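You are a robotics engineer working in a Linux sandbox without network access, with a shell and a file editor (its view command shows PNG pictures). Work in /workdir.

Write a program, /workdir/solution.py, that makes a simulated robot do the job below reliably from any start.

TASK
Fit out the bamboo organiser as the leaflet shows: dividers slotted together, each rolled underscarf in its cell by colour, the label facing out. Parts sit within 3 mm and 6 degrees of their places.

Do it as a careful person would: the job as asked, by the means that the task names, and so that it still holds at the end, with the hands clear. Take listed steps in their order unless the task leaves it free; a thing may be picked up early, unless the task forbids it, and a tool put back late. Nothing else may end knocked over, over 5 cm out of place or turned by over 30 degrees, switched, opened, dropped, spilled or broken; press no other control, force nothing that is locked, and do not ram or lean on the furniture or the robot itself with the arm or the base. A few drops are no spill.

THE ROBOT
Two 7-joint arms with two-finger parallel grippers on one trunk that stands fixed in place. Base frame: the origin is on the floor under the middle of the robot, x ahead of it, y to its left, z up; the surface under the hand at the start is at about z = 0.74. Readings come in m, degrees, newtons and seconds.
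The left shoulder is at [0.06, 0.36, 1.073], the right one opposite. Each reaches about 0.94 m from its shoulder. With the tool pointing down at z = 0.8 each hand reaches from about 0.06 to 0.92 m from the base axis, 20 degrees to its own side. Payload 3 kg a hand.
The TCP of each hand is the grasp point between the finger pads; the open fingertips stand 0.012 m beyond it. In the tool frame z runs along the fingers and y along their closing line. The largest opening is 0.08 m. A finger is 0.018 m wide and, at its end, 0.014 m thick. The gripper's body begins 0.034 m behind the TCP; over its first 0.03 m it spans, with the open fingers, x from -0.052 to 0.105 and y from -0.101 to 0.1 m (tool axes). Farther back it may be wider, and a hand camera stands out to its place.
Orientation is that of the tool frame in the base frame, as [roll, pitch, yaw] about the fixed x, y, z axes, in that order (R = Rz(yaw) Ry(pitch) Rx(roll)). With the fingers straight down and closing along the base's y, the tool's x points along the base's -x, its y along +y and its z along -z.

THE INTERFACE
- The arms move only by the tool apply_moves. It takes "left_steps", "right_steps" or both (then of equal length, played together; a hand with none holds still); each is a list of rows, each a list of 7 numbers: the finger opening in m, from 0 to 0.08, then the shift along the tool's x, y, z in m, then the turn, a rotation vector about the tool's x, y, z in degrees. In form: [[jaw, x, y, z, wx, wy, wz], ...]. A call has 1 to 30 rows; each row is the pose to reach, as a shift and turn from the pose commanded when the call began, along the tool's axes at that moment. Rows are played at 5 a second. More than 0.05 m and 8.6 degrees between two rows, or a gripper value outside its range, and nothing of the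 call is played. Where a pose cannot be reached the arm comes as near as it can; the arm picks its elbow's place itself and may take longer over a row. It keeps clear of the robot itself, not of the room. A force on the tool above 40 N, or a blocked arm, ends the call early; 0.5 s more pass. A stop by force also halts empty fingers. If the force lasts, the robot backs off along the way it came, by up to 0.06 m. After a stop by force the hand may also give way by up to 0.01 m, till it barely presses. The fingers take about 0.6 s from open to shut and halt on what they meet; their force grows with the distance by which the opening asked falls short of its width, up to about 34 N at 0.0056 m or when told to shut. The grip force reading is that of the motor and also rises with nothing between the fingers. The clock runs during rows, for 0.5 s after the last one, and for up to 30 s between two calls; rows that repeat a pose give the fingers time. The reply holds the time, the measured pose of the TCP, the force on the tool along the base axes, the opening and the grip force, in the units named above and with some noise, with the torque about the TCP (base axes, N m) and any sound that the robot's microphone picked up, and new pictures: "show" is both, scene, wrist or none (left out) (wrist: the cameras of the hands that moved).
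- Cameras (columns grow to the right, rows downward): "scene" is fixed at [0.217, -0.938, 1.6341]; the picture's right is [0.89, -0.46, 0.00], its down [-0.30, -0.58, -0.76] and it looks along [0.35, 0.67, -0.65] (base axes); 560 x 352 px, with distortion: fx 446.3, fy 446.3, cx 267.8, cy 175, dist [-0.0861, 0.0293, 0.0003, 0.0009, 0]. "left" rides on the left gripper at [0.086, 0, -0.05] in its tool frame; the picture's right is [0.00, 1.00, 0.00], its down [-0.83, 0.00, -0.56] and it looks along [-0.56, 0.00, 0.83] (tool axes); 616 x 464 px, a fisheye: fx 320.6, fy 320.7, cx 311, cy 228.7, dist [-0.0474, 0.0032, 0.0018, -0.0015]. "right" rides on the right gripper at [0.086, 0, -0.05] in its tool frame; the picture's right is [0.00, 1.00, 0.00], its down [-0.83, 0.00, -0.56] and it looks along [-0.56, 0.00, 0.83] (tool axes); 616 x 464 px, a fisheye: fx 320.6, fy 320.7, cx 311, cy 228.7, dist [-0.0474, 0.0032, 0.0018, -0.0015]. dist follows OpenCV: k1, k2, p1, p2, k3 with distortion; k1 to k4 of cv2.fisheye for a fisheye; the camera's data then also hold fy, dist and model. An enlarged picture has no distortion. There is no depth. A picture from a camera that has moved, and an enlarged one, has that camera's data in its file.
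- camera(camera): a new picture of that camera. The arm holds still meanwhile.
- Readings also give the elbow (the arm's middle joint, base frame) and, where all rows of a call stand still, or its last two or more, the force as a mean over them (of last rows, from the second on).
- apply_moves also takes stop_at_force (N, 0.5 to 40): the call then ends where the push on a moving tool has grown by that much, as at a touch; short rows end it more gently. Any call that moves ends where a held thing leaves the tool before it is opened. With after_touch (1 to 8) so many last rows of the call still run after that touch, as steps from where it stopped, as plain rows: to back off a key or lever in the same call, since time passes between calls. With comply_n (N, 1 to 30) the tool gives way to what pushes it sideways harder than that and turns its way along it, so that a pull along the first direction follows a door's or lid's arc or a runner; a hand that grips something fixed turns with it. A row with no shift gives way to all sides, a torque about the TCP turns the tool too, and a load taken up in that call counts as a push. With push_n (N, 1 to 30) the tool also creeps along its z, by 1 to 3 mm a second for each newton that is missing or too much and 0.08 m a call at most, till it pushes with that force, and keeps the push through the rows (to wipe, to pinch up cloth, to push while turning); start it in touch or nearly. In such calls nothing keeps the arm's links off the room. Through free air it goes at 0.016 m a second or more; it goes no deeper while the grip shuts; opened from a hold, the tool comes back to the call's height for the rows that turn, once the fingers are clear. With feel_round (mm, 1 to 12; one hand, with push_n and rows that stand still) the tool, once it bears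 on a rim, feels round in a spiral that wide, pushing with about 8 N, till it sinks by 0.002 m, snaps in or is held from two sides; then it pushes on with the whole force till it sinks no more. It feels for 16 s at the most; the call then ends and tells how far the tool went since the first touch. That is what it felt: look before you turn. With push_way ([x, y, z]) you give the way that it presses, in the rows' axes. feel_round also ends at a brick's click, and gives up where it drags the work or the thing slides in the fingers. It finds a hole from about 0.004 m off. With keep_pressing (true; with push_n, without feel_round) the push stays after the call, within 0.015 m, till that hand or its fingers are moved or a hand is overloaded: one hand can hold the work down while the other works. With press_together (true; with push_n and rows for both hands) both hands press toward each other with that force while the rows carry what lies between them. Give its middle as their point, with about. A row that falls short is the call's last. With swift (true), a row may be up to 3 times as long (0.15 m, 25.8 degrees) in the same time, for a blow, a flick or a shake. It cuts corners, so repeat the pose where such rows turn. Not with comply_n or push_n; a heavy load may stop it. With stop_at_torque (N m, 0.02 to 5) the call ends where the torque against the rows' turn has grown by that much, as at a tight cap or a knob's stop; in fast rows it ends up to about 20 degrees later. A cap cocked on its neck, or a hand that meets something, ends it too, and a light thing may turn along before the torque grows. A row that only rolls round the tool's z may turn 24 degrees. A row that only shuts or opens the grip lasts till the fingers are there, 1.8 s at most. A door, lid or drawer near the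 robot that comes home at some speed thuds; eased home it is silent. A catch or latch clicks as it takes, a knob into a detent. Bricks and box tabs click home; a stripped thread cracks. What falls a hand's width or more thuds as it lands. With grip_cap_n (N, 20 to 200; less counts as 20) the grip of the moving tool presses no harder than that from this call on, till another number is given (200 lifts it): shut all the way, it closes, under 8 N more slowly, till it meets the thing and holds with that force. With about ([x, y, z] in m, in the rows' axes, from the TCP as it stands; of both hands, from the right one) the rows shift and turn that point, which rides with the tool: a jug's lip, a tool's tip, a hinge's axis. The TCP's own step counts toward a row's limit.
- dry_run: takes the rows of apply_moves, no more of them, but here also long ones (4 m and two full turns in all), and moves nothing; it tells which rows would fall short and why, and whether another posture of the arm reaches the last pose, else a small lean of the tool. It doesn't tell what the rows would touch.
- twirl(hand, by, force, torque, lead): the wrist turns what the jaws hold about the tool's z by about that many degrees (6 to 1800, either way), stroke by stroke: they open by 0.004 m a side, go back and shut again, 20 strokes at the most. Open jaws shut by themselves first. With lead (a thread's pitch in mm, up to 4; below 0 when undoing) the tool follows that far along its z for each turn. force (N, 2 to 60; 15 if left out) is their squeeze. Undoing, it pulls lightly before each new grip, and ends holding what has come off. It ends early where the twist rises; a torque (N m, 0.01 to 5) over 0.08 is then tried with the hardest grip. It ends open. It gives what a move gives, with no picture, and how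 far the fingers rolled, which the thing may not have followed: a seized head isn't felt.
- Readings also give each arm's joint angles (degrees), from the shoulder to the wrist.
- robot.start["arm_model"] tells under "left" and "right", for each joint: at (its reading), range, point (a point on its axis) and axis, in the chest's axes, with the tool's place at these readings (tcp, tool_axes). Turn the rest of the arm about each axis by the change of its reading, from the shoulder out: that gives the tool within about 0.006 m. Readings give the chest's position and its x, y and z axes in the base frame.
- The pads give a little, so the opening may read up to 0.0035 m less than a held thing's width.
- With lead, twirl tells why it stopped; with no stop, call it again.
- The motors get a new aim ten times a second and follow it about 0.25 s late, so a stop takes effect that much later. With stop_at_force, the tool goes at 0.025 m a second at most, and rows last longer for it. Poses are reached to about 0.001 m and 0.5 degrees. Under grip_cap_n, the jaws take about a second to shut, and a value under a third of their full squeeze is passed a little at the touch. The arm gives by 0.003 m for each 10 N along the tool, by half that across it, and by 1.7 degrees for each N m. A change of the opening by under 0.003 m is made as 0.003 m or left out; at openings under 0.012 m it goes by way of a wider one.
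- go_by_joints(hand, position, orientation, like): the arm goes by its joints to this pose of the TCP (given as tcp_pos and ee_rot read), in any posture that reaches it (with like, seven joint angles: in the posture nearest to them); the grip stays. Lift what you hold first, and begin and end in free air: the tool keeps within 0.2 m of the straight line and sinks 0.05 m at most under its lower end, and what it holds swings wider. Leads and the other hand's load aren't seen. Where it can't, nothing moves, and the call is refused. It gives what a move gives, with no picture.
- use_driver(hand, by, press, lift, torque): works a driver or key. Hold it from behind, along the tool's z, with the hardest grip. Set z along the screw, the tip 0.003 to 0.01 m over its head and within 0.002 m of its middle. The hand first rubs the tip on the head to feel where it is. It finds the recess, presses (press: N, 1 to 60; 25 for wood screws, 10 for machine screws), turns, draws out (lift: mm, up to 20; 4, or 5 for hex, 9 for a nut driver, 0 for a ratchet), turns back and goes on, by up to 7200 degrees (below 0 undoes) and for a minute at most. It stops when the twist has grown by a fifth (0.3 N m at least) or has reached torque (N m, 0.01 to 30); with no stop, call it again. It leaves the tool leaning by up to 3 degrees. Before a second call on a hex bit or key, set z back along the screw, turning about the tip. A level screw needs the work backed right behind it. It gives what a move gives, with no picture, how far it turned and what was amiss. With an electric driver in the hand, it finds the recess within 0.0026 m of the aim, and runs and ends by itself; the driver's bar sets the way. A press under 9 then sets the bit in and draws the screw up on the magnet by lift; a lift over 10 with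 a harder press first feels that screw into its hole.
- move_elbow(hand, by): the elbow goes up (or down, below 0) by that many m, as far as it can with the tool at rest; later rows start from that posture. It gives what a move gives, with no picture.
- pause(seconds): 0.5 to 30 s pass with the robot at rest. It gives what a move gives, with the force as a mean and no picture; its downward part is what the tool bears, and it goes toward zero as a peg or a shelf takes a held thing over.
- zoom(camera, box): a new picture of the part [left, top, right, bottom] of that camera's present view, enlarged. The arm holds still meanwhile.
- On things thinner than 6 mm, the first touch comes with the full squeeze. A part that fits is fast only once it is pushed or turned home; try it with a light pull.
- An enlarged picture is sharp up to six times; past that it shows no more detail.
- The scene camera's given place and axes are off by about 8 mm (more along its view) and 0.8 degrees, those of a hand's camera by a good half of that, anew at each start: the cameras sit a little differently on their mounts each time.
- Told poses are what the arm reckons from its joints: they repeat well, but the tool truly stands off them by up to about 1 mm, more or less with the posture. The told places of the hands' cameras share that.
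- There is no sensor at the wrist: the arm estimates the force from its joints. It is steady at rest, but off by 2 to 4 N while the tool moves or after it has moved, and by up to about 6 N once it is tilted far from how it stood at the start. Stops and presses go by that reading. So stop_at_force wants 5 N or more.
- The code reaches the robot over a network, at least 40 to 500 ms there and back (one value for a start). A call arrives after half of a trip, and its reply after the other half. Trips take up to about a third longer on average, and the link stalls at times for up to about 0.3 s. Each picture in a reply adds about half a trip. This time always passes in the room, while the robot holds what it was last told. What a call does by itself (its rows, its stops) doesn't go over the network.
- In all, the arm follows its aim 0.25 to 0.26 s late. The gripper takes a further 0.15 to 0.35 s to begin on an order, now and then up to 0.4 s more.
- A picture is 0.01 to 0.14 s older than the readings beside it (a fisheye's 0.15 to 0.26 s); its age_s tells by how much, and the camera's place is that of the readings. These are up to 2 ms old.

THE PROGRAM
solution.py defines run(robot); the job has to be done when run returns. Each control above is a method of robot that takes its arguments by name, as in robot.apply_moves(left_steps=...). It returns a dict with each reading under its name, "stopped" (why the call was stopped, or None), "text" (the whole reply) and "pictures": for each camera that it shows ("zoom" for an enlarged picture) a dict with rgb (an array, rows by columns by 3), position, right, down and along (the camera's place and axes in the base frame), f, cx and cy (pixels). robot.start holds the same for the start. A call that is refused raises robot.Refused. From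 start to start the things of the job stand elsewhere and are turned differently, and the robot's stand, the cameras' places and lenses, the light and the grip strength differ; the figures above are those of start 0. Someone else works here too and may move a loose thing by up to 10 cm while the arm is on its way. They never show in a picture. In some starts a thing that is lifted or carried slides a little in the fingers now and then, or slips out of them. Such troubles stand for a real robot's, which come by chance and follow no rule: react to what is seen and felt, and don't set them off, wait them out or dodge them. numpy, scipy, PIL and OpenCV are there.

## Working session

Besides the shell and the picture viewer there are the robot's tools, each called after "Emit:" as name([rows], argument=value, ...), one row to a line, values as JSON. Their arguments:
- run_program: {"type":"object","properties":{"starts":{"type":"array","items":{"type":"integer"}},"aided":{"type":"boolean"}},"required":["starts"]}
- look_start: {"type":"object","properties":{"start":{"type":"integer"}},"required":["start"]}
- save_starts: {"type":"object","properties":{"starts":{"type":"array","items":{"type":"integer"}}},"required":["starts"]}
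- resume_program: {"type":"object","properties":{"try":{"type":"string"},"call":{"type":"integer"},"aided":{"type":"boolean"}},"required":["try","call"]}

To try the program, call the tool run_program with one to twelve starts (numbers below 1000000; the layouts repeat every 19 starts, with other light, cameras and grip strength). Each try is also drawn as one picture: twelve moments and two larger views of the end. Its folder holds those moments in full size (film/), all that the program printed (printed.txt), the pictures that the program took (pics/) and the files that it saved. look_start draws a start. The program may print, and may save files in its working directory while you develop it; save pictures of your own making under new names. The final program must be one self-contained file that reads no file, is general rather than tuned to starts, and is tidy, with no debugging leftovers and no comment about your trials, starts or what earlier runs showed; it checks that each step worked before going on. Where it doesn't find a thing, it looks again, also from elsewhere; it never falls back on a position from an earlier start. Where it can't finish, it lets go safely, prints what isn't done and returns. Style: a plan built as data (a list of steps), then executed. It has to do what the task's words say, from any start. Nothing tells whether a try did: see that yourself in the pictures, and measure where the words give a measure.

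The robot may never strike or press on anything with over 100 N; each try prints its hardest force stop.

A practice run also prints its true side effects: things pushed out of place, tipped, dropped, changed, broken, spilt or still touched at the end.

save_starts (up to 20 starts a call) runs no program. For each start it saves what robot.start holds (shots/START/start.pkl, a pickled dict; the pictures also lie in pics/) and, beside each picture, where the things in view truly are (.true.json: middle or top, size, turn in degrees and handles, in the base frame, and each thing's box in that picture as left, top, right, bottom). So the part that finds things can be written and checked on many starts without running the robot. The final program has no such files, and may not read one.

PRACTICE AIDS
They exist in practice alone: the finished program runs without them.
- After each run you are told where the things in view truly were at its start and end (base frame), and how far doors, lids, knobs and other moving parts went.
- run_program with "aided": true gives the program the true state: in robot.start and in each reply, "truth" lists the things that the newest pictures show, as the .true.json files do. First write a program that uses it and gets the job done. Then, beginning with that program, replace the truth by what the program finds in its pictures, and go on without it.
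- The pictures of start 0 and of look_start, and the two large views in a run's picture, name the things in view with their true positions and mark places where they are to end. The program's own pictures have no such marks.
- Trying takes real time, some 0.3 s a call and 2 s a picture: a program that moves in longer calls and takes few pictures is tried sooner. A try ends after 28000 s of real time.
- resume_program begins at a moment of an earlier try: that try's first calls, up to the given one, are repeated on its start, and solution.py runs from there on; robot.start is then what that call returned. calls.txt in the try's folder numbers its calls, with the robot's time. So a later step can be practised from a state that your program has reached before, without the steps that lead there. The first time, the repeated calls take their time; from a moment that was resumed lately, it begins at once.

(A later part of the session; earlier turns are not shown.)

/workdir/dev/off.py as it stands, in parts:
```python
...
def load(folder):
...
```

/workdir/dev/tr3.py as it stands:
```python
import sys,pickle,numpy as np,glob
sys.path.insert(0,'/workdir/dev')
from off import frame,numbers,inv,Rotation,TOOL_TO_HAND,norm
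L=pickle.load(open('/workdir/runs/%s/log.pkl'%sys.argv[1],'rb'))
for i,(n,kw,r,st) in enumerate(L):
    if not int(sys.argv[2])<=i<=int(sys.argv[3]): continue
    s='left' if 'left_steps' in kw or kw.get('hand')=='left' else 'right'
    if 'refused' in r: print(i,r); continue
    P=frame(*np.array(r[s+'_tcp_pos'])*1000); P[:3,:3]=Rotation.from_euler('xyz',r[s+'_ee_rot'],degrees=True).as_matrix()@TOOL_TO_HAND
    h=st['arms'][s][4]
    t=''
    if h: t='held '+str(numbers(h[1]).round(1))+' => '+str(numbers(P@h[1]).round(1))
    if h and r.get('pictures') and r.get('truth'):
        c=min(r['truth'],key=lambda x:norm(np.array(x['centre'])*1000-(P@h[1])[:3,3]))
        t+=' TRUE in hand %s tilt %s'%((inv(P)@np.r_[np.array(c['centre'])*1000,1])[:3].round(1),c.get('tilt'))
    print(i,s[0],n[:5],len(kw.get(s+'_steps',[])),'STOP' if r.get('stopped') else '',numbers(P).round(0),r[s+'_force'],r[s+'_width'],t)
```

```bash
cd /workdir; cat src/d_vis.py src/f_search.py
```

```text
# ---------------------------------------------------------------- seeing

class Outline:
    """Sample points on a shape's edges, each with its direction and the normals of the two faces there.

    A crease shows when either face is turned to the eye, any other edge only as a contour.
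    """

    def __init__(self, edges, spacing=4.0):
        self.edges, rows = edges, []
        for a, b, first, second, crease in edges:
            a, b = np.array(a, float), np.array(b, float)
            count = max(1, round(norm(b - a) / spacing)) if norm(b - a) > 4.5 or spacing > 3 else 3
            for share in (np.arange(count) + 0.5) / count:
                rows.append([a + share * (b - a), unit(b - a), first, second, [crease] * 3])
        rows = np.array(rows, float)
        self.points, self.ways, self.normals, self.crease = rows[:, 0], rows[:, 1], rows[:, 2:4], rows[:, 4, 0] > 0

    def shown(self, eye):
        first, second = ((normals * (eye - self.points)).sum(-1) > 0 for normals in np.swapaxes(self.normals, 0, 1))
        return np.where(self.crease, first | second, first != second)


def block_edges(spans, crease=False):
    edges, axes = [], np.eye(3)
    for k, i, j in product(range(3), (0, 1), (0, 1)):
        u, v = (k + 1) % 3, (k + 2) % 3
        corner = axes[u] * spans[2 * u + i] + axes[v] * spans[2 * v + j]
        edges.append((corner + axes[k] * spans[2 * k], corner + axes[k] * spans[2 * k + 1],
                      axes[u] * (2 * i - 1), axes[v] * (2 * j - 1), crease))
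    return edges


def drawn_edges(corners, normal):
    return [(a, b, normal, normal, True) for a, b in zip(corners, corners[1:])]


def moved_edges(edges, pose):
    return [(*transform(pose, [a, b]), pose[:3, :3] @ first, pose[:3, :3] @ second, crease)
            for a, b, first, second, crease in edges]


def rectangle_edges(half_x, half_y, z):
    return drawn_edges([(i * half_x, j * half_y, z) for i, j in ((1, 1), (-1, 1), (-1, -1), (1, -1), (1, 1))], UP)


def ring(radius, z, sides=40):
    turn = np.linspace(0, 2 * np.pi, sides + 1)
    return np.c_[radius * np.cos(turn), radius * np.sin(turn), np.full(sides + 1, z)]


def cylinder_edges(radius, height, bevel, sides, crease):
    """The sides and both shoulders of a cylinder with bevelled ends; the upper one may be a crease."""
    corners, shoulder = ring(1, 0, sides), UP * (height / 2 - bevel)
    facets, edges = unit(corners[1:] + corners[:-1]), []
    for a, b, out, following in zip(corners * radius, corners[1:] * radius, facets, np.roll(facets, -1, 0)):
        edges += [(a + shoulder, b + shoulder, out, unit(out + UP), crease),
                  (a - shoulder, b - shoulder, out, unit(out - UP), False),
                  (b - shoulder, b + shoulder, out, following, False)]
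    return edges


class View:
    """A hand camera's picture with the pose that it was taken from."""

    def __init__(self, picture, arm):
        self.arm, self.hand = arm, arm.pose
        u, _, v = np.linalg.svd(np.array([picture["right"], picture["down"], picture["along"]]).T)
        self.told = frame(*transform(self.hand, CAMERA_IN_HAND))
        self.told[:3, :3] = u @ v
        self.focal = np.array([picture["f"], picture.get("fy", picture["f"])])
        self.centre = np.array([picture["cx"], picture["cy"]])
        self.lens = np.r_[np.asarray(picture["dist"])[::-1], 1.0]
        self.log = np.log(cv2.GaussianBlur(picture["rgb"].astype(np.float32), (0, 0), 0.7) + 8)
        self.gripper = hand_solid(arm.width, whole=False).at(self.hand)
        self.masked = None

    @property
    def camera(self):
        return self.told @ frame(*self.arm.mount)

    def pixels(self, points):
        """Where points given in the camera's frame appear."""
        across = np.maximum(norm(points[..., :2], axis=-1), 1e-9)
        angle = np.minimum(np.arctan2(across, points[..., 2]), 1.3)
        radius = angle * np.polyval(self.lens, angle ** 2)
        return points[..., :2] * (radius / across)[..., None] * self.focal + self.centre

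    def project(self, points):
        return self.pixels(transform(inv(self.camera), points))

    def rays(self, pixels):
        flat = (pixels - self.centre) / self.focal
        angle = radius = norm(flat, axis=-1, keepdims=True).clip(1e-9, 1.15)
        for _ in range(6):
            angle = radius / np.polyval(self.lens, angle ** 2)
        return np.concatenate([unit(flat) * np.sin(angle), np.cos(angle)], -1) @ self.camera[:3, :3].T

    def grid(self):
        """The middles of the picture's blocks of four by four pixels."""
        return np.mgrid[1.5:self.log.shape[1]:4, 1.5:self.log.shape[0]:4].T

    def clear(self, pixels):
        """Which pixels lie within the lens's circle and beside the hand itself."""
        if self.masked is None or not np.array_equal(self.masked[0], self.arm.mount):
            grid, eye = self.grid(), self.camera[:3, 3]
            free = ~self.gripper.hides(eye + 200 * self.rays(grid.reshape(-1, 2)), eye, 1.0).reshape(grid.shape[:2])
            free &= norm(grid - self.centre, axis=-1) < 300
            free = cv2.erode(free.astype(np.uint8), np.ones((3, 3)), borderValue=0)
            self.masked = self.arm.mount.copy(), free > 0
        free = self.masked[1]
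        return free[(pixels[..., 1] // 4).astype(int).clip(0, free.shape[0] - 1),
                    (pixels[..., 0] // 4).astype(int).clip(0, free.shape[1] - 1)]

    def sees(self, points, solids=()):
        seen = self.clear(self.project(points))
        near = ~seen & (norm(points - self.hand[:3, 3], axis=1) < 45)
        if near.any():
            seen[near] = ~self.gripper.hides(points[near], self.camera[:3, 3], -0.6)
        for solid in solids:
            if seen.any():
                seen[seen] = ~solid.hides(points[seen], self.camera[:3, 3], 0.7)
        return seen

    def sample(self, pixels):
        """The picture's logarithm at these pixels."""
        flat = pixels.reshape(-1, 2).astype(np.float32)
        rows = np.pad(flat, ((0, -len(flat) % 1024 + 1024), (0, 0))).reshape(-1, 1024, 2)
        values = cv2.remap(self.log, rows, None, cv2.INTER_LINEAR, borderMode=cv2.BORDER_REPLICATE)
        return values.reshape(-1, 3)[:len(flat)].reshape(pixels.shape[:-1] + (3,))

    def profiles(self, pixels, normals, reach):
        """The strength of edges that lie across each normal, at every half pixel out to the reach."""
        offsets = np.arange(-2 * reach, 2 * reach + 1)[:, None, None] / 2
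        along = np.arange(-2.0, 3.0)[:, None] * (normals[:, ::-1] * [-1, 1])[:, None, None]
        strips = np.exp(self.sample(pixels[:, None, None] + offsets * normals[:, None, None] + along)).mean(2)
        slopes = gaussian_filter1d(strips, 1.0, axis=1, order=1)
        return 2 * norm(slopes / gaussian_filter1d(strips, 10.0, axis=1), axis=2)


def views_by(arm, views):
    return [view for view in views if view.arm is arm]


def saturate(strength):
    return strength / (strength + 0.07)


def edge_field(picture):
    """Each pixel's edge as a complex number: its strength, at twice its angle from the rows toward the columns."""
    slope = cv2.Sobel(picture, cv2.CV_32F, 1, 0) + 1j * cv2.Sobel(picture, cv2.CV_32F, 0, 1)
    doubled = -(slope ** 2).sum(-1) / 16
    return np.exp(1j * np.angle(doubled)) * saturate(np.sqrt(abs(doubled))) ** 2


def smoothed(picture, width):
    return gaussian_filter1d(gaussian_filter1d(picture, width, axis=0), width, axis=1)


@dataclass
class Fit:
    shift: np.ndarray
    support: float
    count: int
    error: np.ndarray


def fit(views, outline, relative, spread, solids=(), search=True):
    """Find the shift for which the outline lies on the edges in the pictures.

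    relative(shift, view) is the outline's pose in the view's camera frame, and spread is how far
    each number of the shift may be expected to be off. Support is the share of the edges found.
    """
    spread = np.asarray(spread, float)
    free = np.flatnonzero(spread)
    shift = np.zeros(len(spread))

    def measure(reach=None):
        parts = []
        for view in views:
            pose = relative(shift, view)
            chosen = outline.shown(inv(pose)[:3, 3])
            chosen[chosen] = view.sees(transform(view.camera @ pose, outline.points[chosen]), solids)
            points = outline.points[chosen]
            pixels = view.pixels(transform(pose, points))
            ways = unit(view.pixels(transform(pose, points + 0.2 * outline.ways[chosen])) - pixels)
            normals = ways[:, ::-1] * [-1, 1]
            slopes = [((view.pixels(transform(relative(shift + 0.01 * nudge, view), points)) - pixels) * normals).sum(1)
                      for nudge in np.diag(spread)[free]]
            parts.append((view, pixels, normals, 100 * np.transpose(slopes)))
        slopes = np.vstack([part[3] for part in parts])
        if len(slopes) < 6:
            return slopes, None
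        reach = reach or int(np.clip(2.5 * np.percentile(norm(slopes, axis=1), 97), 4, 45))
        return slopes, np.vstack([view.profiles(pixels, normals, reach) for view, pixels, normals, _ in parts])

    for width in (1.0, 0.25) if search else ():
        slopes, profiles = measure(None if width == 1 else 8)
        if profiles is not None:
            shift[free] += best_shift(saturate(profiles), slopes * width) * width * spread[free]
    for _ in range(3):
        slopes, profiles = measure(4)
        if profiles is None:
            return Fit(shift, 0.0, 0, spread)
        offsets, strengths = nearest_peaks(profiles)
        step, prior = np.zeros(len(free)), shift[free] / spread[free]
        for scale in (1.0, 0.6, 0.4, 0.4):
            weights = saturate(strengths) ** 2 / (1 + ((offsets - slopes @ step) / scale) ** 2) ** 2
            information = slopes.T @ (weights[:, None] * slopes) + np.eye(len(free))
            step = np.linalg.solve(information, slopes.T @ (weights * offsets) - prior)
        shift[free] += step * spread[free]
    found = (abs(offsets - slopes @ step) < 0.9) * np.clip(strengths / 0.06 - 0.3, 0, 1)
    error = spread.copy()
    error[free] *= np.sqrt(np.diag(inv(information)))
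    return Fit(shift, float(found.mean()), len(found), error)


def best_shift(profiles, slopes):
    """Search ever more narrowly for the shift that puts the most edge strength under the samples."""
    random = np.random.default_rng(0)
    keep = random.permutation(len(slopes))[:400]
    profiles, slopes = profiles[keep], slopes[keep]
    middle, size = profiles.shape[1] // 2, slopes.shape[1]
    weights = norm(slopes, axis=1) / norm(slopes, axis=1).sum()
    typical = weights @ norm(slopes, axis=1)
    trials = np.vstack([np.zeros(size), 1.2 * random.standard_normal((2500, size))])
    for width in (0.3, 0.15, 0.08, 0.04, 0.02):
        smooth = gaussian_filter1d(profiles, max(0.5, width * typical), axis=1)
        smooth -= gaussian_filter1d(profiles, 6 + 2 * width * typical, axis=1)
        smooth[:, [0, -1]] = 0
        columns = np.rint(middle + 2 * trials @ slopes.T).astype(int).clip(0, 2 * middle)
        scores = smooth[np.arange(len(slopes)), columns] @ weights * (1 - 0.01 * (trials ** 2).sum(1))
        best = trials[np.argsort(-scores)[:40]]
        trials = np.vstack([best, np.repeat(best, 30, 0) + 0.7 * width * random.standard_normal((1200, size))])
    return best[0]


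def nearest_peaks(profiles):
    """For each profile, the offset in pixels and the strength of the edge that lies nearest its middle."""
    offsets = (np.arange(profiles.shape[1]) - profiles.shape[1] // 2)[1:-1] / 2
    left, here, right = profiles[:, :-2], profiles[:, 1:-1], profiles[:, 2:]
    peaks = here * ((here > left) & (here >= right))
    rows, best = np.arange(len(here)), np.argmax(saturate(peaks) * np.exp(-offsets ** 2 / 5), 1)
    fine = (left - right)[rows, best] / np.minimum((left + right - 2 * here)[rows, best], -1e-9)
    return offsets[best] + fine.clip(-1, 1) / 4, peaks[rows, best]


def locate(views, outline, pose, spread, solids=(), search=True, about=None):
    """Fit an outline's pose near a guess. The spread is for x, y, z, yaw, pitch and roll of the frame
    given as about; by default that has the base's axes and lies at the guess."""
    about = frame(*pose[:3, 3]) if about is None else about
    rest = inv(about) @ pose
    result = fit(views, outline, lambda shift, view: inv(view.camera) @ about @ frame(*shift) @ rest,
                 spread, solids, search)
    return about @ frame(*result.shift) @ rest, result


def best_fit(fits):
    """Of several poses with their fits, the one with the most support."""
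    return max(fits, key=lambda pair: pair[1].support, default=(None, None))


def colour_at(view, points, solids=()):
    """The typical colour at these points as logarithms, or None where most of them are hidden."""
    seen = view.sees(points, solids)
    return np.median(view.sample(view.project(points[seen])), 0) - view.arm.tint if seen.mean() > 0.5 else None


def colour_distance(a, b):
    """How unlike two colours are; brightness counts for less than hue."""
    brighter = (a - b).mean(-1, keepdims=True)
    return norm(a - b - 0.86 * brighter, axis=-1)


class Level:
    """The pictures laid onto a level plane, where the edges that lie at its height agree."""

    STEP = 2.0

    def __init__(self, views, height, area):
        self.height, self.corner = height, np.array([area[0], area[2]], float)
        grid = np.moveaxis(np.mgrid[area[0]:area[1]:self.STEP, area[2]:area[3]:self.STEP], 0, -1)
        self.points = np.dstack([grid, np.full(grid.shape[:2], height)])
        edges, weight = 0, 0.5
        for view in views:
            pixels = view.project(self.points)
            steep = unit(view.camera[:3, 3] - self.points)[..., 2]
            seen = view.clear(pixels) * np.clip(4 * steep - 1.4, 0, 1)
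            edges, weight = edges + seen * edge_field(view.sample(pixels)), weight + seen
        self.edges = smoothed(edges / weight, 0.7)

    def find(self, outline, yaws, count=1, apart=30.0):
        """The best places for an outline's level edges at this height, as (score, x, y, yaw)."""
        top = abs(outline.points[:, 2] - outline.points[:, 2].max()) < 3
        top &= abs(outline.ways[:, 2]) < 0.1
        border = int(norm(outline.points[top, :2], axis=1).max() / self.STEP)
        shape = [cv2.getOptimalDFTSize(n + border) for n in self.edges.shape]
        spectrum = fft2(self.edges.astype(np.complex64), shape)
        scores = []
        for yaw in yaws:
            turn = frame(yaw=yaw)
            cells = np.rint(transform(turn, outline.points[top])[:, :2] / self.STEP).astype(int)
            ways = transform(turn, outline.ways[top])
            stencil = np.zeros(shape, np.complex64)
            np.add.at(stencil, tuple((cells % shape).T), (ways[:, 1] + 1j * ways[:, 0]) ** 2 / top.sum())
            scores.append(ifft2(spectrum * np.conj(fft2(stencil))).real[:self.edges.shape[0], :self.edges.shape[1]])
        best, turn = np.max(scores, 0), np.argmax(scores, 0)
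        peaks = np.argwhere((best == maximum_filter(best, int(2 * apart / self.STEP) + 1)) & (best > 0.02))
        places = [(float(best[i, j]), *self.points[i, j, :2], yaws[turn[i, j]]) for i, j in peaks]
        return sorted(places, reverse=True)[:count]


# ---------------------------------------------------------------- looking for a strayed part

def one_per_cell(places, costs):
    """The index of the cheapest place in each cell of a unit grid, the cheapest first."""
    order = np.argsort(costs)
    return order[np.sort(np.unique(np.rint(places[order]), axis=0, return_index=True)[1])]


class Sighting:
    """A view with its edges, and with how far each line of sight goes before it meets something known."""

    def __init__(self, view, solids):
        self.view, self.eye = view, view.camera[:3, 3]
        grid = view.grid()
        depth = np.min([solid.entry(self.eye, view.rays(grid.reshape(-1, 2)), 1.5) for solid in solids], 0)
        self.depth = depth.reshape(grid.shape[:2]) * np.where(view.clear(grid), 1, -1)
        self.edges = smoothed(edge_field(view.log), 2.0)

    def read(self, points):
        """The pixels of the points, whether they are in sight, and the edges there."""
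        pixels = self.view.project(points)
        columns, rows = np.moveaxis(np.rint(pixels).astype(int).clip(0, np.array(self.edges.shape[::-1]) - 1), -1, 0)
        return pixels, norm(points - self.eye, axis=-1) < self.depth[rows // 4, columns // 4], self.edges[rows, columns]


class Search:
    """Tries very many poses of a part against a few views. It cannot be where the firm solids are, but
    it may have pushed the loose ones a little aside."""

    TRIALS = 30000

    def __init__(self, part, views, firm, loose):
        self.part, self.kind, self.views, self.firm, self.loose = part, part.kind, views, firm, loose
        self.sightings = [Sighting(view, firm + loose) for view in views]
        self.random = np.random.default_rng(0)

    def unlikeness(self, marks, upright=0.0):
        """How far the colours seen at each set of marks are from the part's."""
        total, count, colours = 0.18, 0.7, self.part.colour + self.kind.shade * np.square(upright)
        for sighting in self.sightings:
            pixels, seen, _ = sighting.read(marks)
            distances = colour_distance(sighting.view.sample(pixels) - sighting.view.arm.tint, colours)
            total, count = total + seen * np.minimum(distances, 0.5), count + seen
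        return (total / count).mean(1)

    def score(self, poses):
        """How well each pose lays the part's sketch on edges and its marks on their colours."""
        sketch, total, count = self.kind.sketch, 0, 0
        points, ways = transform(poses, sketch.points), sketch.ways @ np.swapaxes(poses[:, :3, :3], 1, 2)
        for sighting in self.sightings:
            shown = sketch.shown(transform(inv(poses), sighting.eye[None]))
            pixels, seen, edges = sighting.read(points[shown])
            way = unit(sighting.view.project(points[shown] + ways[shown]) - pixels) @ [1, -1j]
            owners = np.nonzero(shown)[0]
            total = total + np.bincount(owners, seen * (edges * way ** 2).real, len(poses))
            count = count + np.bincount(owners, 0.5 + 0.5 * seen, len(poses))
        unlike = self.unlikeness(transform(poses, self.kind.marks), 1 - abs(poses[:, 2:3, 1:2]))
        return total / count * np.exp(-unlike / 0.2)

    def fitting(self, poses, slack):
        """Which poses rest on something and take up no other thing's room."""
        firm, loose = (self.kind.solid.gaps(poses, solids) for solids in (self.firm, self.loose))
        fits = (firm > -slack) & (np.minimum(firm, loose) < 3 + slack)
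        for solid in self.loose:
            distinct = norm(poses[:, :3, 3] - solid.centres, axis=1) > 12
            fits &= distinct | (self.kind.solid.gaps(poses, [solid]) > -slack)
        return fits

    def roll_trials(self, points):
        """Poses, mostly standing or lying, round the points that look most like the roll."""
        points, count = points[np.argsort(self.unlikeness(points[:, None]))[:self.TRIALS]], self.TRIALS
        square = self.random.random(count) < 0.6
        pitch = np.where(square, self.random.choice([0, 90], count), self.random.uniform(0, 90, count))
        return frame(*points.T, self.random.uniform(0, 360, count), pitch)

    def plate_trials(self, points):
        """Poses with a long edge through points at which the edges of all views agree on one direction."""
        readings = (sighting.read(points) for sighting in self.sightings)
        strengths = sum(seen * np.sqrt(abs(edges)) for _, seen, edges in readings)
        points, planes = points[np.argsort(-strengths)[:2 * self.TRIALS]], 0
        for sighting in self.sightings:
            pixels, seen, edges = sighting.read(points)
            onward = sighting.view.rays(pixels + np.c_[np.cos(np.angle(edges) / 2), np.sin(np.angle(edges) / 2)])
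            normals = unit(np.cross(points - sighting.eye, onward))
            planes = planes + np.sqrt(seen * abs(edges))[:, None, None] * normals[:, :, None] * normals[:, None]
        values, vectors = np.linalg.eigh(planes)
        chosen = np.repeat(one_per_cell(points / 14, 60 * values[:, 0] - values.sum(1))[:self.TRIALS // 50], 50)
        x, y, z = vectors[chosen, :, 0].T
        along, turn, side = self.random.uniform(-1, 1, (3, len(chosen)))
        edge = frame(*points[chosen].T, np.degrees(np.arctan2(y, x)), np.degrees(np.arcsin(z)), 115 * turn)
        length, _, height = self.kind.solid.halves[0]
        return edge @ frame(along * length, 0, -height, roll=180 * (side > 0.2))

    def find(self, middle):
        """The part's pose, at rest within 170 mm of the middle, or None."""
        round_part = self.kind is ROLL
        points = self.random.uniform([-170, -170, 20 * round_part], [170, 170, 125], (20 * self.TRIALS, 3))
        points += [*middle, TABLE]
        poses = self.roll_trials(points) if round_part else self.plate_trials(points)
        poses = np.concatenate([poses, frame(z=-np.arange(120.0)) @ self.part.pose])
        spread, slack = (np.array([5, 5, 5, 0, 12, 12]), 7) if round_part else (np.array([14, 2.5, 2.5, 2, 2, 20]), 3)
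        for size in (1, 1, 0.7, 0.5, 0.3, 0.2):
            scores = np.concatenate([self.score(batch) for batch in np.array_split(poses, 10)])
            order = np.argsort(-scores)[:1500]
            order = order[self.fitting(poses[order], slack + 7 * size)]
            places = np.c_[poses[order, :3, 3] / (4 + 8 * size), poses[order, :3, 2]]
            order = order[one_per_cell(places, -scores[order])[:60]]
            if not len(order):
                return None
            best = poses[order]
            changes = size * spread * self.random.standard_normal((60 * len(best), 6))
            poses = np.concatenate([best, np.repeat(best, 60, 0) @ frame(*changes.T)])
        found, screens = [], self.firm[1:] + self.loose
        for pose, score in zip(best[:12], scores[order]):
            for size in (0.4, 0.16):
                pose, result = locate(self.views, self.kind.outline, pose, size * spread, screens, about=pose)
            if result.support > 0.5 and score > 0.1 and self.fitting(pose[None], slack)[0]:
                found.append((result.support * score, pose))
        note("cand", *[(round(float(s), 3), numbers(p).round().tolist()) for s, p in sorted(found, key=lambda f: -f[0])[:1]], scores[order[0]].round(2))
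        return max(found, key=lambda pair: pair[0])[1] if found else None
```

```bash
cd /workdir/dev; python tr3.py 055_start142 57 97; python - <<'E'
import pickle,numpy as np
L=pickle.load(open('/workdir/runs/055_start142/log.pkl','rb'))
for i,(n,kw,r,st) in enumerate(L[:185]):
    if i>55 and r.get('truth'):
        print(i,[(t['name'][:18],(np.array(t['centre'])*1000).round().tolist(),t.get('tilt'),t.get('yaw',t.get('turn'))) for t in r['truth'] if 'long' in t['name']])
E
```

```text
57 l apply 1  [ 608.   35.  867. -101.    0.   -0.] [-1.1, 0.9, 0.8] 0.0034 held [ -0.1   0.  -15.5  -0.   -0.1   0.3] => [ 608.3   35.2  851.1 -101.3   -0.     0.1] TRUE in hand [ -1.9   0.4 -15.6] tilt 0
58 l apply 3  [ 608.   36.  843. -103.   -3.    0.] [-2.6, -0.4, 1.1] 0.0034 held [ -0.1   0.3 -15.5   0.9  -0.1   0.3] => [ 608.    37.1  827.7 -101.8   -3.3    0.4]
59 l apply 10  [ 608.   37.  824. -102.   -3.   -1.] [-1.6, 0.3, 2.2] 0.0034 held [ -0.1   0.3 -15.5   0.9  -0.1   0.3] => [ 607.9   37.9  808.3 -101.4   -3.4   -0.1]
60 l apply 5  [ 607.   34.  824. -102.   -3.   -1.] [-0.5, 3.6, 1.4] 0.0034 held [ -0.1   0.3 -15.5   0.9  -0.1   0.3] => [ 607.5   34.8  808.6 -101.4   -3.5   -0.2]
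61 l apply 11  [ 606.   33.  816. -103.   -0.   -0.] [-1.4, -1.3, 4.5] 0.0036 held [ -0.1   0.3 -15.5   0.9  -0.1   0.3] => [ 606.4   33.   800.1 -101.8   -0.2   -0.1]
62 l apply 12 STOP [ 606.   34.  804. -103.    0.    0.] [-1.1, -0.3, 1.0] 0.0036 held [ -0.1   0.3 -15.5   0.9  -0.1   0.3] => [ 606.7   33.8  788.  -101.9    0.2    0.3]
63 l apply 11  [ 607.   35.  868. -103.    1.   -0.] [0.0, 0.4, -0.4] 0.0036 held [ -0.1   0.3 -15.5   0.9  -0.1   0.3] => [ 606.9   34.4  852.1 -101.8    0.6    0.2]
64 l apply 5  [ 607.   35.  900. -103.    1.   -0.] [-1.3, 1.6, -0.7] 0.0036 held [ -0.1   0.3 -15.5   0.9  -0.1   0.3] => [ 607.6   34.5  884.6 -101.8    0.6    0.2]
65 l apply 19  [ 440.  360. 1182.    0.    0.    0.] [-1.2, -0.3, -0.6] 0.0036 held [ -0.1   0.3 -15.5   0.9  -0.1   0.3] => [ 439.9  359.9 1166.     1.     0.1    0.3]
66 r apply 13  [665.  53. 928.  34. -14.   0.] [-0.9, 1.0, -0.9] 0.08 
67 r apply 1  [665.  52. 928.  34. -14.   0.] [-0.6, 1.1, -0.9] 0.08 
68 r go_by 0  [665.  52. 929.  35. -14.   0.] [-0.6, 0.5, -1.7] 0.08 
69 r apply 13  [644.  12. 931. 114.   6.  -0.] [0.7, 1.5, -0.2] 0.08 
70 r apply 1  [644.  11. 931. 114.   6.  -0.] [0.4, 1.4, -0.3] 0.08 
71 r apply 21  [618.  45. 931. -46.   6.  -0.] [0.2, 0.4, -0.3] 0.08 
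72 r apply 1  [618.  45. 932. -45.   6.  -0.] [0.1, 0.6, -0.3] 0.08 
73 r apply 12  [602.   9. 928.  34.  12.  -0.] [0.0, 2.1, -0.1] 0.08 
74 r apply 1  [602.   9. 928.  34.  12.  -0.] [0.0, 2.2, -0.1] 0.08 
75 r apply 12  [ 441. -361. 1178.    0.    0.    1.] [-1.0, 0.3, 0.8] 0.08 
76 l go_by 0  [ 440.  360. 1181.   -0.    0.    0.] [-1.9, -1.0, 2.1] 0.0036 held [ -0.1   0.3 -15.5   0.9  -0.1   0.3] => [ 439.6  359.9 1165.5    0.9    0.1    0.3]
77 l apply 18  [400.  39. 867.  -1.   0.  -0.] [-0.8, 0.9, 1.3] 0.0036 held [ -0.1   0.3 -15.5   0.9  -0.1   0.3] => [399.7  39.  851.1   0.    0.1  -0. ]
78 l apply 1  [400.  39. 867.  -1.   0.  -0.] [-0.9, 1.0, 0.7] 0.0036 held [ -0.1   0.3 -15.5   0.9  -0.1   0.3] => [400.   39.4 851.3   0.1  -0.   -0. ] TRUE in hand [ -5.    0.8 -14.8] tilt 14
79 l apply 14  [400.  40. 801.  -1.   0.  -0.] [-1.4, 0.9, 1.7] 0.0036 held [ -0.1   0.3 -15.5   0.9  -0.1   0.3] => [400.2  40.2 785.6   0.   -0.   -0.1]
80 l apply 16  [400.  39. 774.  -1.   0.  -0.] [-5.4, 1.2, 9.7] 0.0038 held [ -0.1   0.3 -15.5   0.9  -0.1   0.3] => [400.3  39.6 758.8  -0.3   0.3  -0. ]
81 l apply 1  [400.  39. 774.  -1.   0.  -0.] [-1.7, 1.0, 0.0] 0.0137 
82 l apply 5  [400.  41. 820.  -1.  -0.  -0.] [-1.0, -0.2, 1.3] 0.0137 
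83 l apply 12  [ 439.  360. 1179.   -0.    0.   -0.] [-1.0, -0.4, 1.6] 0.0137 
84 r apply 12  [426.  67. 929.  50. -14.  -0.] [0.0, 1.5, -1.4] 0.08 
85 r apply 1  [424.  69. 928.  50. -14.  -0.] [0.2, 0.6, -1.3] 0.08 
86 r apply 13  [414.  23. 931. 130.   6.   0.] [-0.2, 0.3, -1.2] 0.08 
87 r apply 1  [414.  23. 931. 130.   6.   0.] [-0.3, 0.2, -1.2] 0.08 
88 r apply 21  [381.  51. 931. -30.   6.   0.] [-0.4, 0.8, -0.1] 0.08 
89 r apply 1  [381.  51. 932. -30.   6.   0.] [-0.4, 0.7, -0.3] 0.08 
90 r apply 12  [375.   9. 928.  50.  12.  -0.] [-0.9, 1.0, -1.5] 0.08 
91 r apply 1  [375.   9. 928.  50.  12.  -0.] [-0.8, 1.2, -1.4] 0.08 
92 r apply 11  [ 440. -360. 1180.    0.   -0.   -0.] [-0.6, 2.5, -0.7] 0.08 
93 l apply 14  [ 483.  292. 1036.  -84.   13.   12.] [-2.7, 0.8, 1.4] 0.0559 
94 l go_by 0  [ 486.  287. 1026.  -90.   14.   12.] [-1.8, -0.2, 0.9] 0.0559 
95 l apply 13  [ 524.  228.  902. -162.   24.   23.] [-0.7, -0.3, 1.6] 0.0559 
96 l apply 1  [ 525.  228.  902. -161.   24.   23.] [-1.0, 0.1, 1.5] 0.0559 
97 l apply 27  [598. 205. 929. -16. -14.  -0.] [-0.8, 0.5, 0.9] 0.0559 
56 [('long divider', [609.0, 37.0, 851.0], 0, -101.0), ('long divider', [661.0, 25.0, 768.0], 0, -101.0)]
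57 [('long divider', [609.0, 37.0, 851.0], 0, -101.0), ('long divider', [661.0, 25.0, 768.0], 0, -101.0)]
58 [('long divider', [608.0, 39.0, 828.0], 3, -103.0), ('long divider', [661.0, 25.0, 768.0], 0, -101.0)]
59 [('long divider', [608.0, 40.0, 808.0], 3, -102.0), ('long divider', [661.0, 25.0, 768.0], 0, -101.0)]
60 [('long divider', [607.0, 37.0, 809.0], 4, -102.0), ('long divider', [660.0, 24.0, 768.0], 0, -101.0)]
61 [('long divider', [607.0, 36.0, 800.0], 6, -103.0), ('long divider', [660.0, 22.0, 768.0], 0, -101.0)]
62 [('long divider', [608.0, 39.0, 789.0], 14, -103.0), ('long divider', [660.0, 22.0, 768.0], 0, -101.0)]
63 [('long divider', [607.0, 39.0, 853.0], 13, -103.0), ('long divider', [660.0, 22.0, 768.0], 0, -101.0)]
64 [('long divider', [608.0, 40.0, 885.0], 13, -103.0), ('long divider', [660.0, 22.0, 768.0], 0, -101.0)]
65 [('long divider', [435.0, 360.0, 1167.0], 14, 0.0), ('long divider', [660.0, 22.0, 768.0], 0, -101.0)]
66 [('long divider', [435.0, 360.0, 1166.0], 14, 0.0), ('long divider', [660.0, 22.0, 768.0], 0, -101.0)]
67 [('long divider', [435.0, 359.0, 1166.0], 14, 0.0), ('long divider', [660.0, 22.0, 768.0], 0, -101.0)]
68 [('long divider', [435.0, 360.0, 1166.0], 14, 0.0), ('long divider', [660.0, 22.0, 768.0], 0, -101.0)]
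69 [('long divider', [435.0, 360.0, 1166.0], 14, 0.0), ('long divider', [660.0, 22.0, 768.0], 0, -101.0)]
70 [('long divider', [435.0, 359.0, 1166.0], 14, 0.0), ('long divider', [660.0, 22.0, 768.0], 0, -101.0)]
71 [('long divider', [435.0, 359.0, 1166.0], 14, 0.0), ('long divider', [660.0, 22.0, 768.0], 0, -101.0)]
72 [('long divider', [435.0, 359.0, 1166.0], 14, 0.0), ('long divider', [660.0, 22.0, 768.0], 0, -101.0)]
73 [('long divider', [435.0, 359.0, 1166.0], 14, 0.0), ('long divider', [660.0, 22.0, 768.0], 0, -101.0)]
74 [('long divider', [435.0, 359.0, 1166.0], 14, 0.0), ('long divider', [660.0, 22.0, 768.0], 0, -101.0)]
75 [('long divider', [435.0, 359.0, 1166.0], 14, 0.0), ('long divider', [660.0, 22.0, 768.0], 0, -101.0)]
76 [('long divider', [435.0, 360.0, 1166.0], 14, 0.0), ('long divider', [660.0, 22.0, 768.0], 0, -101.0)]
77 [('long divider', [395.0, 39.0, 852.0], 14, -1.0), ('long divider', [660.0, 22.0, 768.0], 0, -101.0)]
78 [('long divider', [395.0, 40.0, 852.0], 14, -1.0), ('long divider', [660.0, 22.0, 768.0], 0, -101.0)]
79 [('long divider', [395.0, 40.0, 786.0], 14, -1.0), ('long divider', [660.0, 22.0, 768.0], 0, -101.0)]
80 [('long divider', [399.0, 40.0, 760.0], 0, -1.0), ('long divider', [660.0, 22.0, 768.0], 0, -101.0)]
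81 [('long divider', [399.0, 40.0, 760.0], 0, -1.0), ('long divider', [660.0, 22.0, 768.0], 0, -101.0)]
82 [('long divider', [399.0, 40.0, 760.0], 0, -1.0), ('long divider', [660.0, 22.0, 768.0], 0, -101.0)]
83 [('long divider', [399.0, 40.0, 760.0], 0, -1.0), ('long divider', [660.0, 22.0, 768.0], 0, -101.0)]
84 [('long divider', [399.0, 40.0, 760.0], 0, -1.0), ('long divider', [660.0, 22.0, 768.0], 0, -101.0)]
85 [('long divider', [399.0, 40.0, 760.0], 0, -1.0), ('long divider', [660.0, 22.0, 768.0], 0, -101.0)]
86 [('long divider', [399.0, 40.0, 760.0], 0, -1.0), ('long divider', [660.0, 22.0, 768.0], 0, -101.0)]
87 [('long divider', [399.0, 40.0, 760.0], 0, -1.0), ('long divider', [660.0, 22.0, 768.0], 0, -101.0)]
88 [('long divider', [399.0, 40.0, 760.0], 0, -1.0), ('long divider', [660.0, 22.0, 768.0], 0, -101.0)]
89 [('long divider', [399.0, 40.0, 760.0], 0, -1.0), ('long divider', [660.0, 22.0, 768.0], 0, -101.0)]
90 [('long divider', [399.0, 40.0, 760.0], 0, -1.0), ('long divider', [660.0, 22.0, 768.0], 0, -101.0)]
91 [('long divider', [399.0, 40.0, 760.0], 0, -1.0), ('long divider', [660.0, 22.0, 768.0], 0, -101.0)]
92 [('long divider', [399.0, 40.0, 760.0], 0, -1.0), ('long divider', [660.0, 22.0, 768.0], 0, -101.0)]
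93 [('long divider', [399.0, 40.0, 760.0], 0, -1.0), ('long divider', [660.0, 22.0, 768.0], 0, -101.0)]
94 [('long divider', [399.0, 40.0, 760.0], 0, -1.0), ('long divider', [660.0, 22.0, 768.0], 0, -101.0)]
95 [('long divider', [399.0, 40.0, 760.0], 0, -1.0), ('long divider', [660.0, 22.0, 768.0], 0, -101.0)]
96 [('long divider', [399.0, 40.0, 760.0], 0, -1.0), ('long divider', [660.0, 22.0, 768.0], 0, -101.0)]
97 [('long divider', [399.0, 40.0, 760.0], 0, -1.0), ('long divider', [660.0, 22.0, 768.0], 0, -101.0)]
98 [('long divider', [399.0, 40.0, 760.0], 0, -1.0), ('long divider', [660.0, 22.0, 768.0], 0, -101.0)]
99 [('long divider', [399.0, 40.0, 760.0], 0, -1.0), ('long divider', [660.0, 22.0, 768.0], 0, -101.0)]
100 [('long divider', [399.0, 40.0, 760.0], 0, -1.0), ('long divider', [660.0, 22.0, 768.0], 0, -101.0)]
101 [('long divider', [399.0, 40.0, 760.0], 0, -1.0), ('long divider', [660.0, 22.0, 768.0], 0, -101.0)]
102 [('long divider', [399.0, 40.0, 760.0], 0, -1.0), ('long divider', [660.0, 22.0, 768.0], 0, -101.0)]
103 [('long divider', [399.0, 40.0, 760.0], 0, -1.0), ('long divider', [660.0, 22.0, 768.0], 0, -101.0)]
104 [('long divider', [399.0, 40.0, 760.0], 0, -1.0), ('long divider', [660.0, 22.0, 768.0], 0, -101.0)]
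105 [('long divider', [399.0, 40.0, 760.0], 0, -1.0), ('long divider', [660.0, 22.0, 768.0], 0, -101.0)]
106 [('long divider', [399.0, 40.0, 760.0], 0, -1.0), ('long divider', [660.0, 22.0, 768.0], 0, -101.0)]
107 [('long divider', [399.0, 40.0, 760.0], 0, -1.0), ('long divider', [660.0, 22.0, 768.0], 0, -101.0)]
108 [('long divider', [399.0, 40.0, 760.0], 0, -1.0), ('long divider', [660.0, 22.0, 768.0], 0, -101.0)]
109 [('long divider', [399.0, 40.0, 760.0], 0, -1.0), ('long divider', [660.0, 22.0, 768.0], 0, -101.0)]
110 [('long divider', [399.0, 40.0, 760.0], 0, -1.0), ('long divider', [660.0, 22.0, 768.0], 0, -101.0)]
111 [('long divider', [399.0, 40.0, 760.0], 0, -1.0), ('long divider', [660.0, 22.0, 768.0], 0, -101.0)]
112 [('long divider', [399.0, 40.0, 760.0], 0, -1.0), ('long divider', [660.0, 22.0, 768.0], 0, -101.0)]
113 [('long divider', [399.0, 40.0, 760.0], 0, -1.0), ('long divider', [660.0, 22.0, 768.0], 0, -101.0)]
114 [('long divider', [399.0, 40.0, 760.0], 0, -1.0), ('long divider', [660.0, 22.0, 768.0], 0, -101.0)]
115 [('long divider', [399.0, 40.0, 760.0], 0, -1.0), ('long divider', [660.0, 22.0, 768.0], 0, -101.0)]
116 [('long divider', [399.0, 40.0, 760.0], 0, -1.0), ('long divider', [660.0, 22.0, 768.0], 0, -101.0)]
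117 [('long divider', [399.0, 40.0, 760.0], 0, -1.0), ('long divider', [660.0, 22.0, 768.0], 0, -101.0)]
118 [('long divider', [399.0, 40.0, 760.0], 0, -1.0), ('long divider', [660.0, 22.0, 768.0], 0, -101.0)]
119 [('long divider', [399.0, 40.0, 760.0], 0, -1.0), ('long divider', [660.0, 22.0, 768.0], 0, -101.0)]
120 [('long divider', [399.0, 40.0, 760.0], 0, -1.0), ('long divider', [660.0, 22.0, 768.0], 0, -101.0)]
121 [('long divider', [399.0, 40.0, 760.0], 0, -1.0), ('long divider', [660.0, 22.0, 768.0], 0, -101.0)]
122 [('long divider', [399.0, 40.0, 760.0], 0, -1.0), ('long divider', [660.0, 22.0, 768.0], 0, -101.0)]
123 [('long divider', [399.0, 40.0, 760.0], 0, -1.0), ('long divider', [660.0, 22.0, 768.0], 0, -101.0)]
124 [('long divider', [399.0, 40.0, 760.0], 0, -1.0), ('long divider', [660.0, 22.0, 768.0], 0, -101.0)]
125 [('long divider', [399.0, 40.0, 760.0], 0, -1.0), ('long divider', [660.0, 22.0, 768.0], 0, -101.0)]
126 [('long divider', [399.0, 40.0, 760.0], 0, -1.0), ('long divider', [660.0, 22.0, 768.0], 0, -101.0)]
127 [('long divider', [399.0, 40.0, 760.0], 0, -1.0), ('long divider', [660.0, 22.0, 768.0], 0, -101.0)]
128 [('long divider', [399.0, 40.0, 760.0], 0, -1.0), ('long divider', [660.0, 22.0, 768.0], 0, -101.0)]
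129 [('long divider', [399.0, 40.0, 760.0], 0, -1.0), ('long divider', [660.0, 22.0, 768.0], 0, -101.0)]
130 [('long divider', [399.0, 40.0, 760.0], 0, -1.0), ('long divider', [660.0, 22.0, 768.0], 0, -101.0)]
131 [('long divider', [399.0, 40.0, 760.0], 0, -1.0), ('long divider', [660.0, 22.0, 768.0], 0, -101.0)]
132 [('long divider', [399.0, 40.0, 760.0], 0, -1.0), ('long divider', [660.0, 22.0, 768.0], 0, -101.0)]
133 [('long divider', [399.0, 40.0, 760.0], 0, -1.0), ('long divider', [660.0, 22.0, 768.0], 0, -101.0)]
134 [('long divider', [399.0, 40.0, 760.0], 0, -1.0), ('long divider', [660.0, 22.0, 768.0], 0, -101.0)]
135 [('long divider', [399.0, 40.0, 760.0], 0, -1.0), ('long divider', [660.0, 22.0, 768.0], 0, -101.0)]
136 [('long divider', [399.0, 40.0, 760.0], 0, -1.0), ('long divider', [660.0, 22.0, 768.0], 0, -101.0)]
137 [('long divider', [399.0, 40.0, 760.0], 0, -1.0), ('long divider', [660.0, 22.0, 768.0], 0, -101.0)]
138 [('long divider', [399.0, 40.0, 760.0], 0, -1.0), ('long divider', [660.0, 22.0, 768.0], 0, -101.0)]
139 [('long divider', [399.0, 40.0, 760.0], 0, -1.0), ('long divider', [660.0, 22.0, 768.0], 0, -101.0)]
140 [('long divider', [399.0, 40.0, 760.0], 0, -1.0), ('long divider', [660.0, 22.0, 768.0], 0, -101.0)]
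141 [('long divider', [399.0, 40.0, 760.0], 0, -1.0), ('long divider', [660.0, 22.0, 768.0], 0, -101.0)]
142 [('long divider', [399.0, 40.0, 760.0], 0, -1.0), ('long divider', [660.0, 22.0, 768.0], 0, -101.0)]
143 [('long divider', [399.0, 40.0, 760.0], 0, -1.0), ('long divider', [660.0, 22.0, 768.0], 0, -101.0)]
144 [('long divider', [399.0, 40.0, 760.0], 0, -1.0), ('long divider', [660.0, 22.0, 768.0], 0, -101.0)]
145 [('long divider', [399.0, 40.0, 760.0], 0, -1.0), ('long divider', [660.0, 22.0, 768.0], 0, -101.0)]
146 [('long divider', [399.0, 40.0, 760.0], 0, -1.0), ('long divider', [660.0, 22.0, 768.0], 0, -101.0)]
147 [('long divider', [399.0, 40.0, 760.0], 0, -1.0), ('long divider', [660.0, 22.0, 768.0], 0, -101.0)]
148 [('long divider', [399.0, 40.0, 760.0], 0, -1.0), ('long divider', [660.0, 22.0, 768.0], 0, -101.0)]
149 [('long divider', [399.0, 40.0, 760.0], 0, -1.0), ('long divider', [660.0, 22.0, 768.0], 0, -101.0)]
150 [('long divider', [399.0, 40.0, 760.0], 0, -1.0), ('long divider', [660.0, 22.0, 768.0], 0, -101.0)]
151 [('long divider', [399.0, 40.0, 760.0], 0, -1.0), ('long divider', [660.0, 22.0, 768.0], 0, -101.0)]
152 [('long divider', [399.0, 40.0, 760.0], 0, -1.0), ('long divider', [660.0, 22.0, 768.0], 0, -101.0)]
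153 [('long divider', [399.0, 40.0, 760.0], 0, -1.0), ('long divider', [660.0, 22.0, 768.0], 0, -101.0)]
154 [('long divider', [399.0, 40.0, 760.0], 0, -1.0), ('long divider', [660.0, 22.0, 768.0], 0, -101.0)]
155 [('long divider', [399.0, 40.0, 760.0], 0, -1.0), ('long divider', [660.0, 22.0, 768.0], 0, -101.0)]
156 [('long divider', [399.0, 40.0, 760.0], 0, -1.0), ('long divider', [660.0, 22.0, 768.0], 0, -101.0)]
157 [('long divider', [399.0, 40.0, 760.0], 0, -1.0), ('long divider', [660.0, 22.0, 768.0], 0, -101.0)]
158 [('long divider', [399.0, 40.0, 760.0], 0, -1.0), ('long divider', [660.0, 22.0, 768.0], 0, -101.0)]
159 [('long divider', [399.0, 40.0, 760.0], 0, -1.0), ('long divider', [660.0, 22.0, 768.0], 0, -101.0)]
160 [('long divider', [399.0, 40.0, 760.0], 0, -1.0), ('long divider', [660.0, 22.0, 768.0], 0, -101.0)]
161 [('long divider', [399.0, 40.0, 760.0], 0, -1.0), ('long divider', [660.0, 22.0, 768.0], 0, -101.0)]
162 [('long divider', [399.0, 40.0, 760.0], 0, -1.0), ('long divider', [660.0, 22.0, 768.0], 0, -101.0)]
163 [('long divider', [399.0, 40.0, 760.0], 0, -1.0), ('long divider', [660.0, 22.0, 768.0], 0, -101.0)]
164 [('long divider', [399.0, 40.0, 760.0], 0, -1.0), ('long divider', [660.0, 22.0, 768.0], 0, -101.0)]
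165 [('long divider', [399.0, 40.0, 760.0], 0, -1.0), ('long divider', [660.0, 22.0, 768.0], 0, -101.0)]
166 [('long divider', [399.0, 40.0, 760.0], 0, -1.0), ('long divider', [660.0, 22.0, 768.0], 0, -101.0)]
167 [('long divider', [399.0, 40.0, 760.0], 0, -1.0), ('long divider', [660.0, 22.0, 768.0], 0, -101.0)]
168 [('long divider', [399.0, 40.0, 760.0], 0, -1.0), ('long divider', [660.0, 22.0, 768.0], 0, -101.0)]
169 [('long divider', [399.0, 40.0, 760.0], 0, -1.0), ('long divider', [660.0, 22.0, 768.0], 0, -101.0)]
170 [('long divider', [399.0, 40.0, 760.0], 0, -1.0), ('long divider', [660.0, 22.0, 768.0], 0, -101.0)]
171 [('long divider', [399.0, 40.0, 760.0], 0, -1.0), ('long divider', [660.0, 22.0, 768.0], 0, -101.0)]
172 [('long divider', [399.0, 40.0, 760.0], 0, -1.0), ('long divider', [660.0, 22.0, 768.0], 0, -101.0)]
173 [('long divider', [399.0, 40.0, 760.0], 0, -1.0), ('long divider', [660.0, 22.0, 768.0], 0, -101.0)]
174 [('long divider', [399.0, 40.0, 760.0], 0, -1.0), ('long divider', [660.0, 22.0, 768.0], 0, -101.0)]
175 [('long divider', [399.0, 40.0, 760.0], 0, -1.0), ('long divider', [660.0, 22.0, 768.0], 0, -101.0)]
176 [('long divider', [399.0, 40.0, 760.0], 0, -1.0), ('long divider', [660.0, 22.0, 768.0], 0, -101.0)]
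177 [('long divider', [399.0, 40.0, 760.0], 0, -1.0), ('long divider', [660.0, 22.0, 768.0], 0, -101.0)]
178 [('long divider', [399.0, 40.0, 760.0], 0, -1.0), ('long divider', [660.0, 22.0, 768.0], 0, -101.0)]
179 [('long divider', [399.0, 40.0, 760.0], 0, -1.0), ('long divider', [660.0, 22.0, 768.0], 0, -101.0)]
180 [('long divider', [399.0, 40.0, 760.0], 0, -1.0), ('long divider', [660.0, 22.0, 768.0], 0, -101.0)]
181 [('long divider', [399.0, 40.0, 760.0], 0, -1.0), ('long divider', [660.0, 22.0, 768.0], 0, -101.0)]
182 [('long divider', [399.0, 40.0, 760.0], 0, -1.0), ('long divider', [660.0, 22.0, 768.0], 0, -101.0)]
183 [('long divider', [399.0, 40.0, 760.0], 0, -1.0), ('long divider', [660.0, 22.0, 768.0], 0, -101.0)]
184 [('long divider', [399.0, 40.0, 760.0], 0, -1.0), ('long divider', [660.0, 22.0, 768.0], 0, -101.0)]
```

```bash
cd /workdir/dev; cat off.py | head -50; cat shots.py; python shots.py 055_start142 84 91
```

```text
import sys,pickle,numpy as np,glob,time,types,os
sys.path.insert(0,'/workdir')
src=''.join(open(f).read() for f in sorted(glob.glob('/workdir/src/[a-z]_*.py')))
open('/tmp/sol_dev.py','w').write(src+'\ndef note(*a): pass\n')
sys.path.insert(0,'/tmp')
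from sol_dev import *
from PIL import Image,ImageDraw
np.set_printoptions(precision=2,suppress=True,linewidth=200)
class Rb:
    class Refused(Exception): pass
def load(folder):
    L=pickle.load(open(folder+'/log.pkl','rb'))
    rb=Rb(); rb.start=L[0][2]; link=Link(rb); A={s:Arm(link,s) for s in('left','right')}
    V={'left':[],'right':[]}; truth={}
    for i,e in enumerate(L):
        r=e[2]
        if 'left_tcp_pos' in r: link.readings=r
        for t in r.get('truth',[]): truth[(t['name'],tuple(t['centre']))]=t
        for s in A:
            if s in r.get('pictures',{}):
                v=View(r['pictures'][s],A[s]); v.rgb=r['pictures'][s]['rgb']; v.pic=r['pictures'][s]; v.i=i; v.truth=r.get('truth'); V[s].append(v)
    return link,A,V,list(truth.values())
def tpose(t):
    T=frame(*np.array(t['centre'])*1000,t['yaw'])
    return T@frame(0,3.0,-25) if 'bamboo' in t['name'] else T
def draw(v,items,scale=1,gain=1.0):
    im=Image.fromarray((v.rgb*float(gain)).clip(0,255).astype(np.uint8)).resize((int(616*scale),int(464*scale)),Image.LANCZOS); d=ImageDraw.Draw(im)
    for k,(o,T) in enumerate(items):
        c=o.shown((inv(T)@v.camera)[:3,3]); P=transform(T,o.points[c]); P=P[v.sees(P)]
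        for u in (v.project(P)+.5)*scale: d.point(tuple(u),fill=[(0,255,0),(255,0,255),(0,255,255)][k%3])
    return im
def mont(ims,cols=3,out='/tmp/m.png'):
    w=max(i.width for i in ims);h=max(i.height for i in ims)
    M=Image.new('RGB',(w*cols,h*((len(ims)+cols-1)//cols)))
    for k,i in enumerate(ims): M.paste(i,((k%cols)*w,(k//cols)*h))
    M.save(out)
def surveys():
    d={}
    for f in sorted(glob.glob('/workdir/runs/0[01][0-9]_start*')):
        n=int(f.split('start')[1])
        if 38<=n<=56 and int(f.split('/')[-1][:3])<=12: d[n]=f
    return d
def calibrated(only=None):
    cal=pickle.load(open('/workdir/dev/cal.pkl','rb'))
    for n,f in sorted(surveys().items()):
        if only and n not in only: continue
        link,A,V,truth=load(f)
        for s in A: A[s].mount=cal[n][s][0]
        yield n,A,V,truth,cal[n]['left'][1]
def at(folder,i,_c={}):
from off import *
f='/workdir/runs/'+sys.argv[1]; ims=[]
for i in pics(f):
    if int(sys.argv[2])<=i<=int(sys.argv[3]):
        job,v=at(f,i); ims.append(draw(v,[],1,150/np.percentile(v.rgb,95)))
        if len(ims)==1:
            for t in v.truth:
                if len(sys.argv)>4 and sys.argv[4] in t['name']: print(t['name'],t['centre'],t['yaw'],t['tilt'])
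mont(ims,min(len(ims),2 if len(ims)==4 else 3))
```

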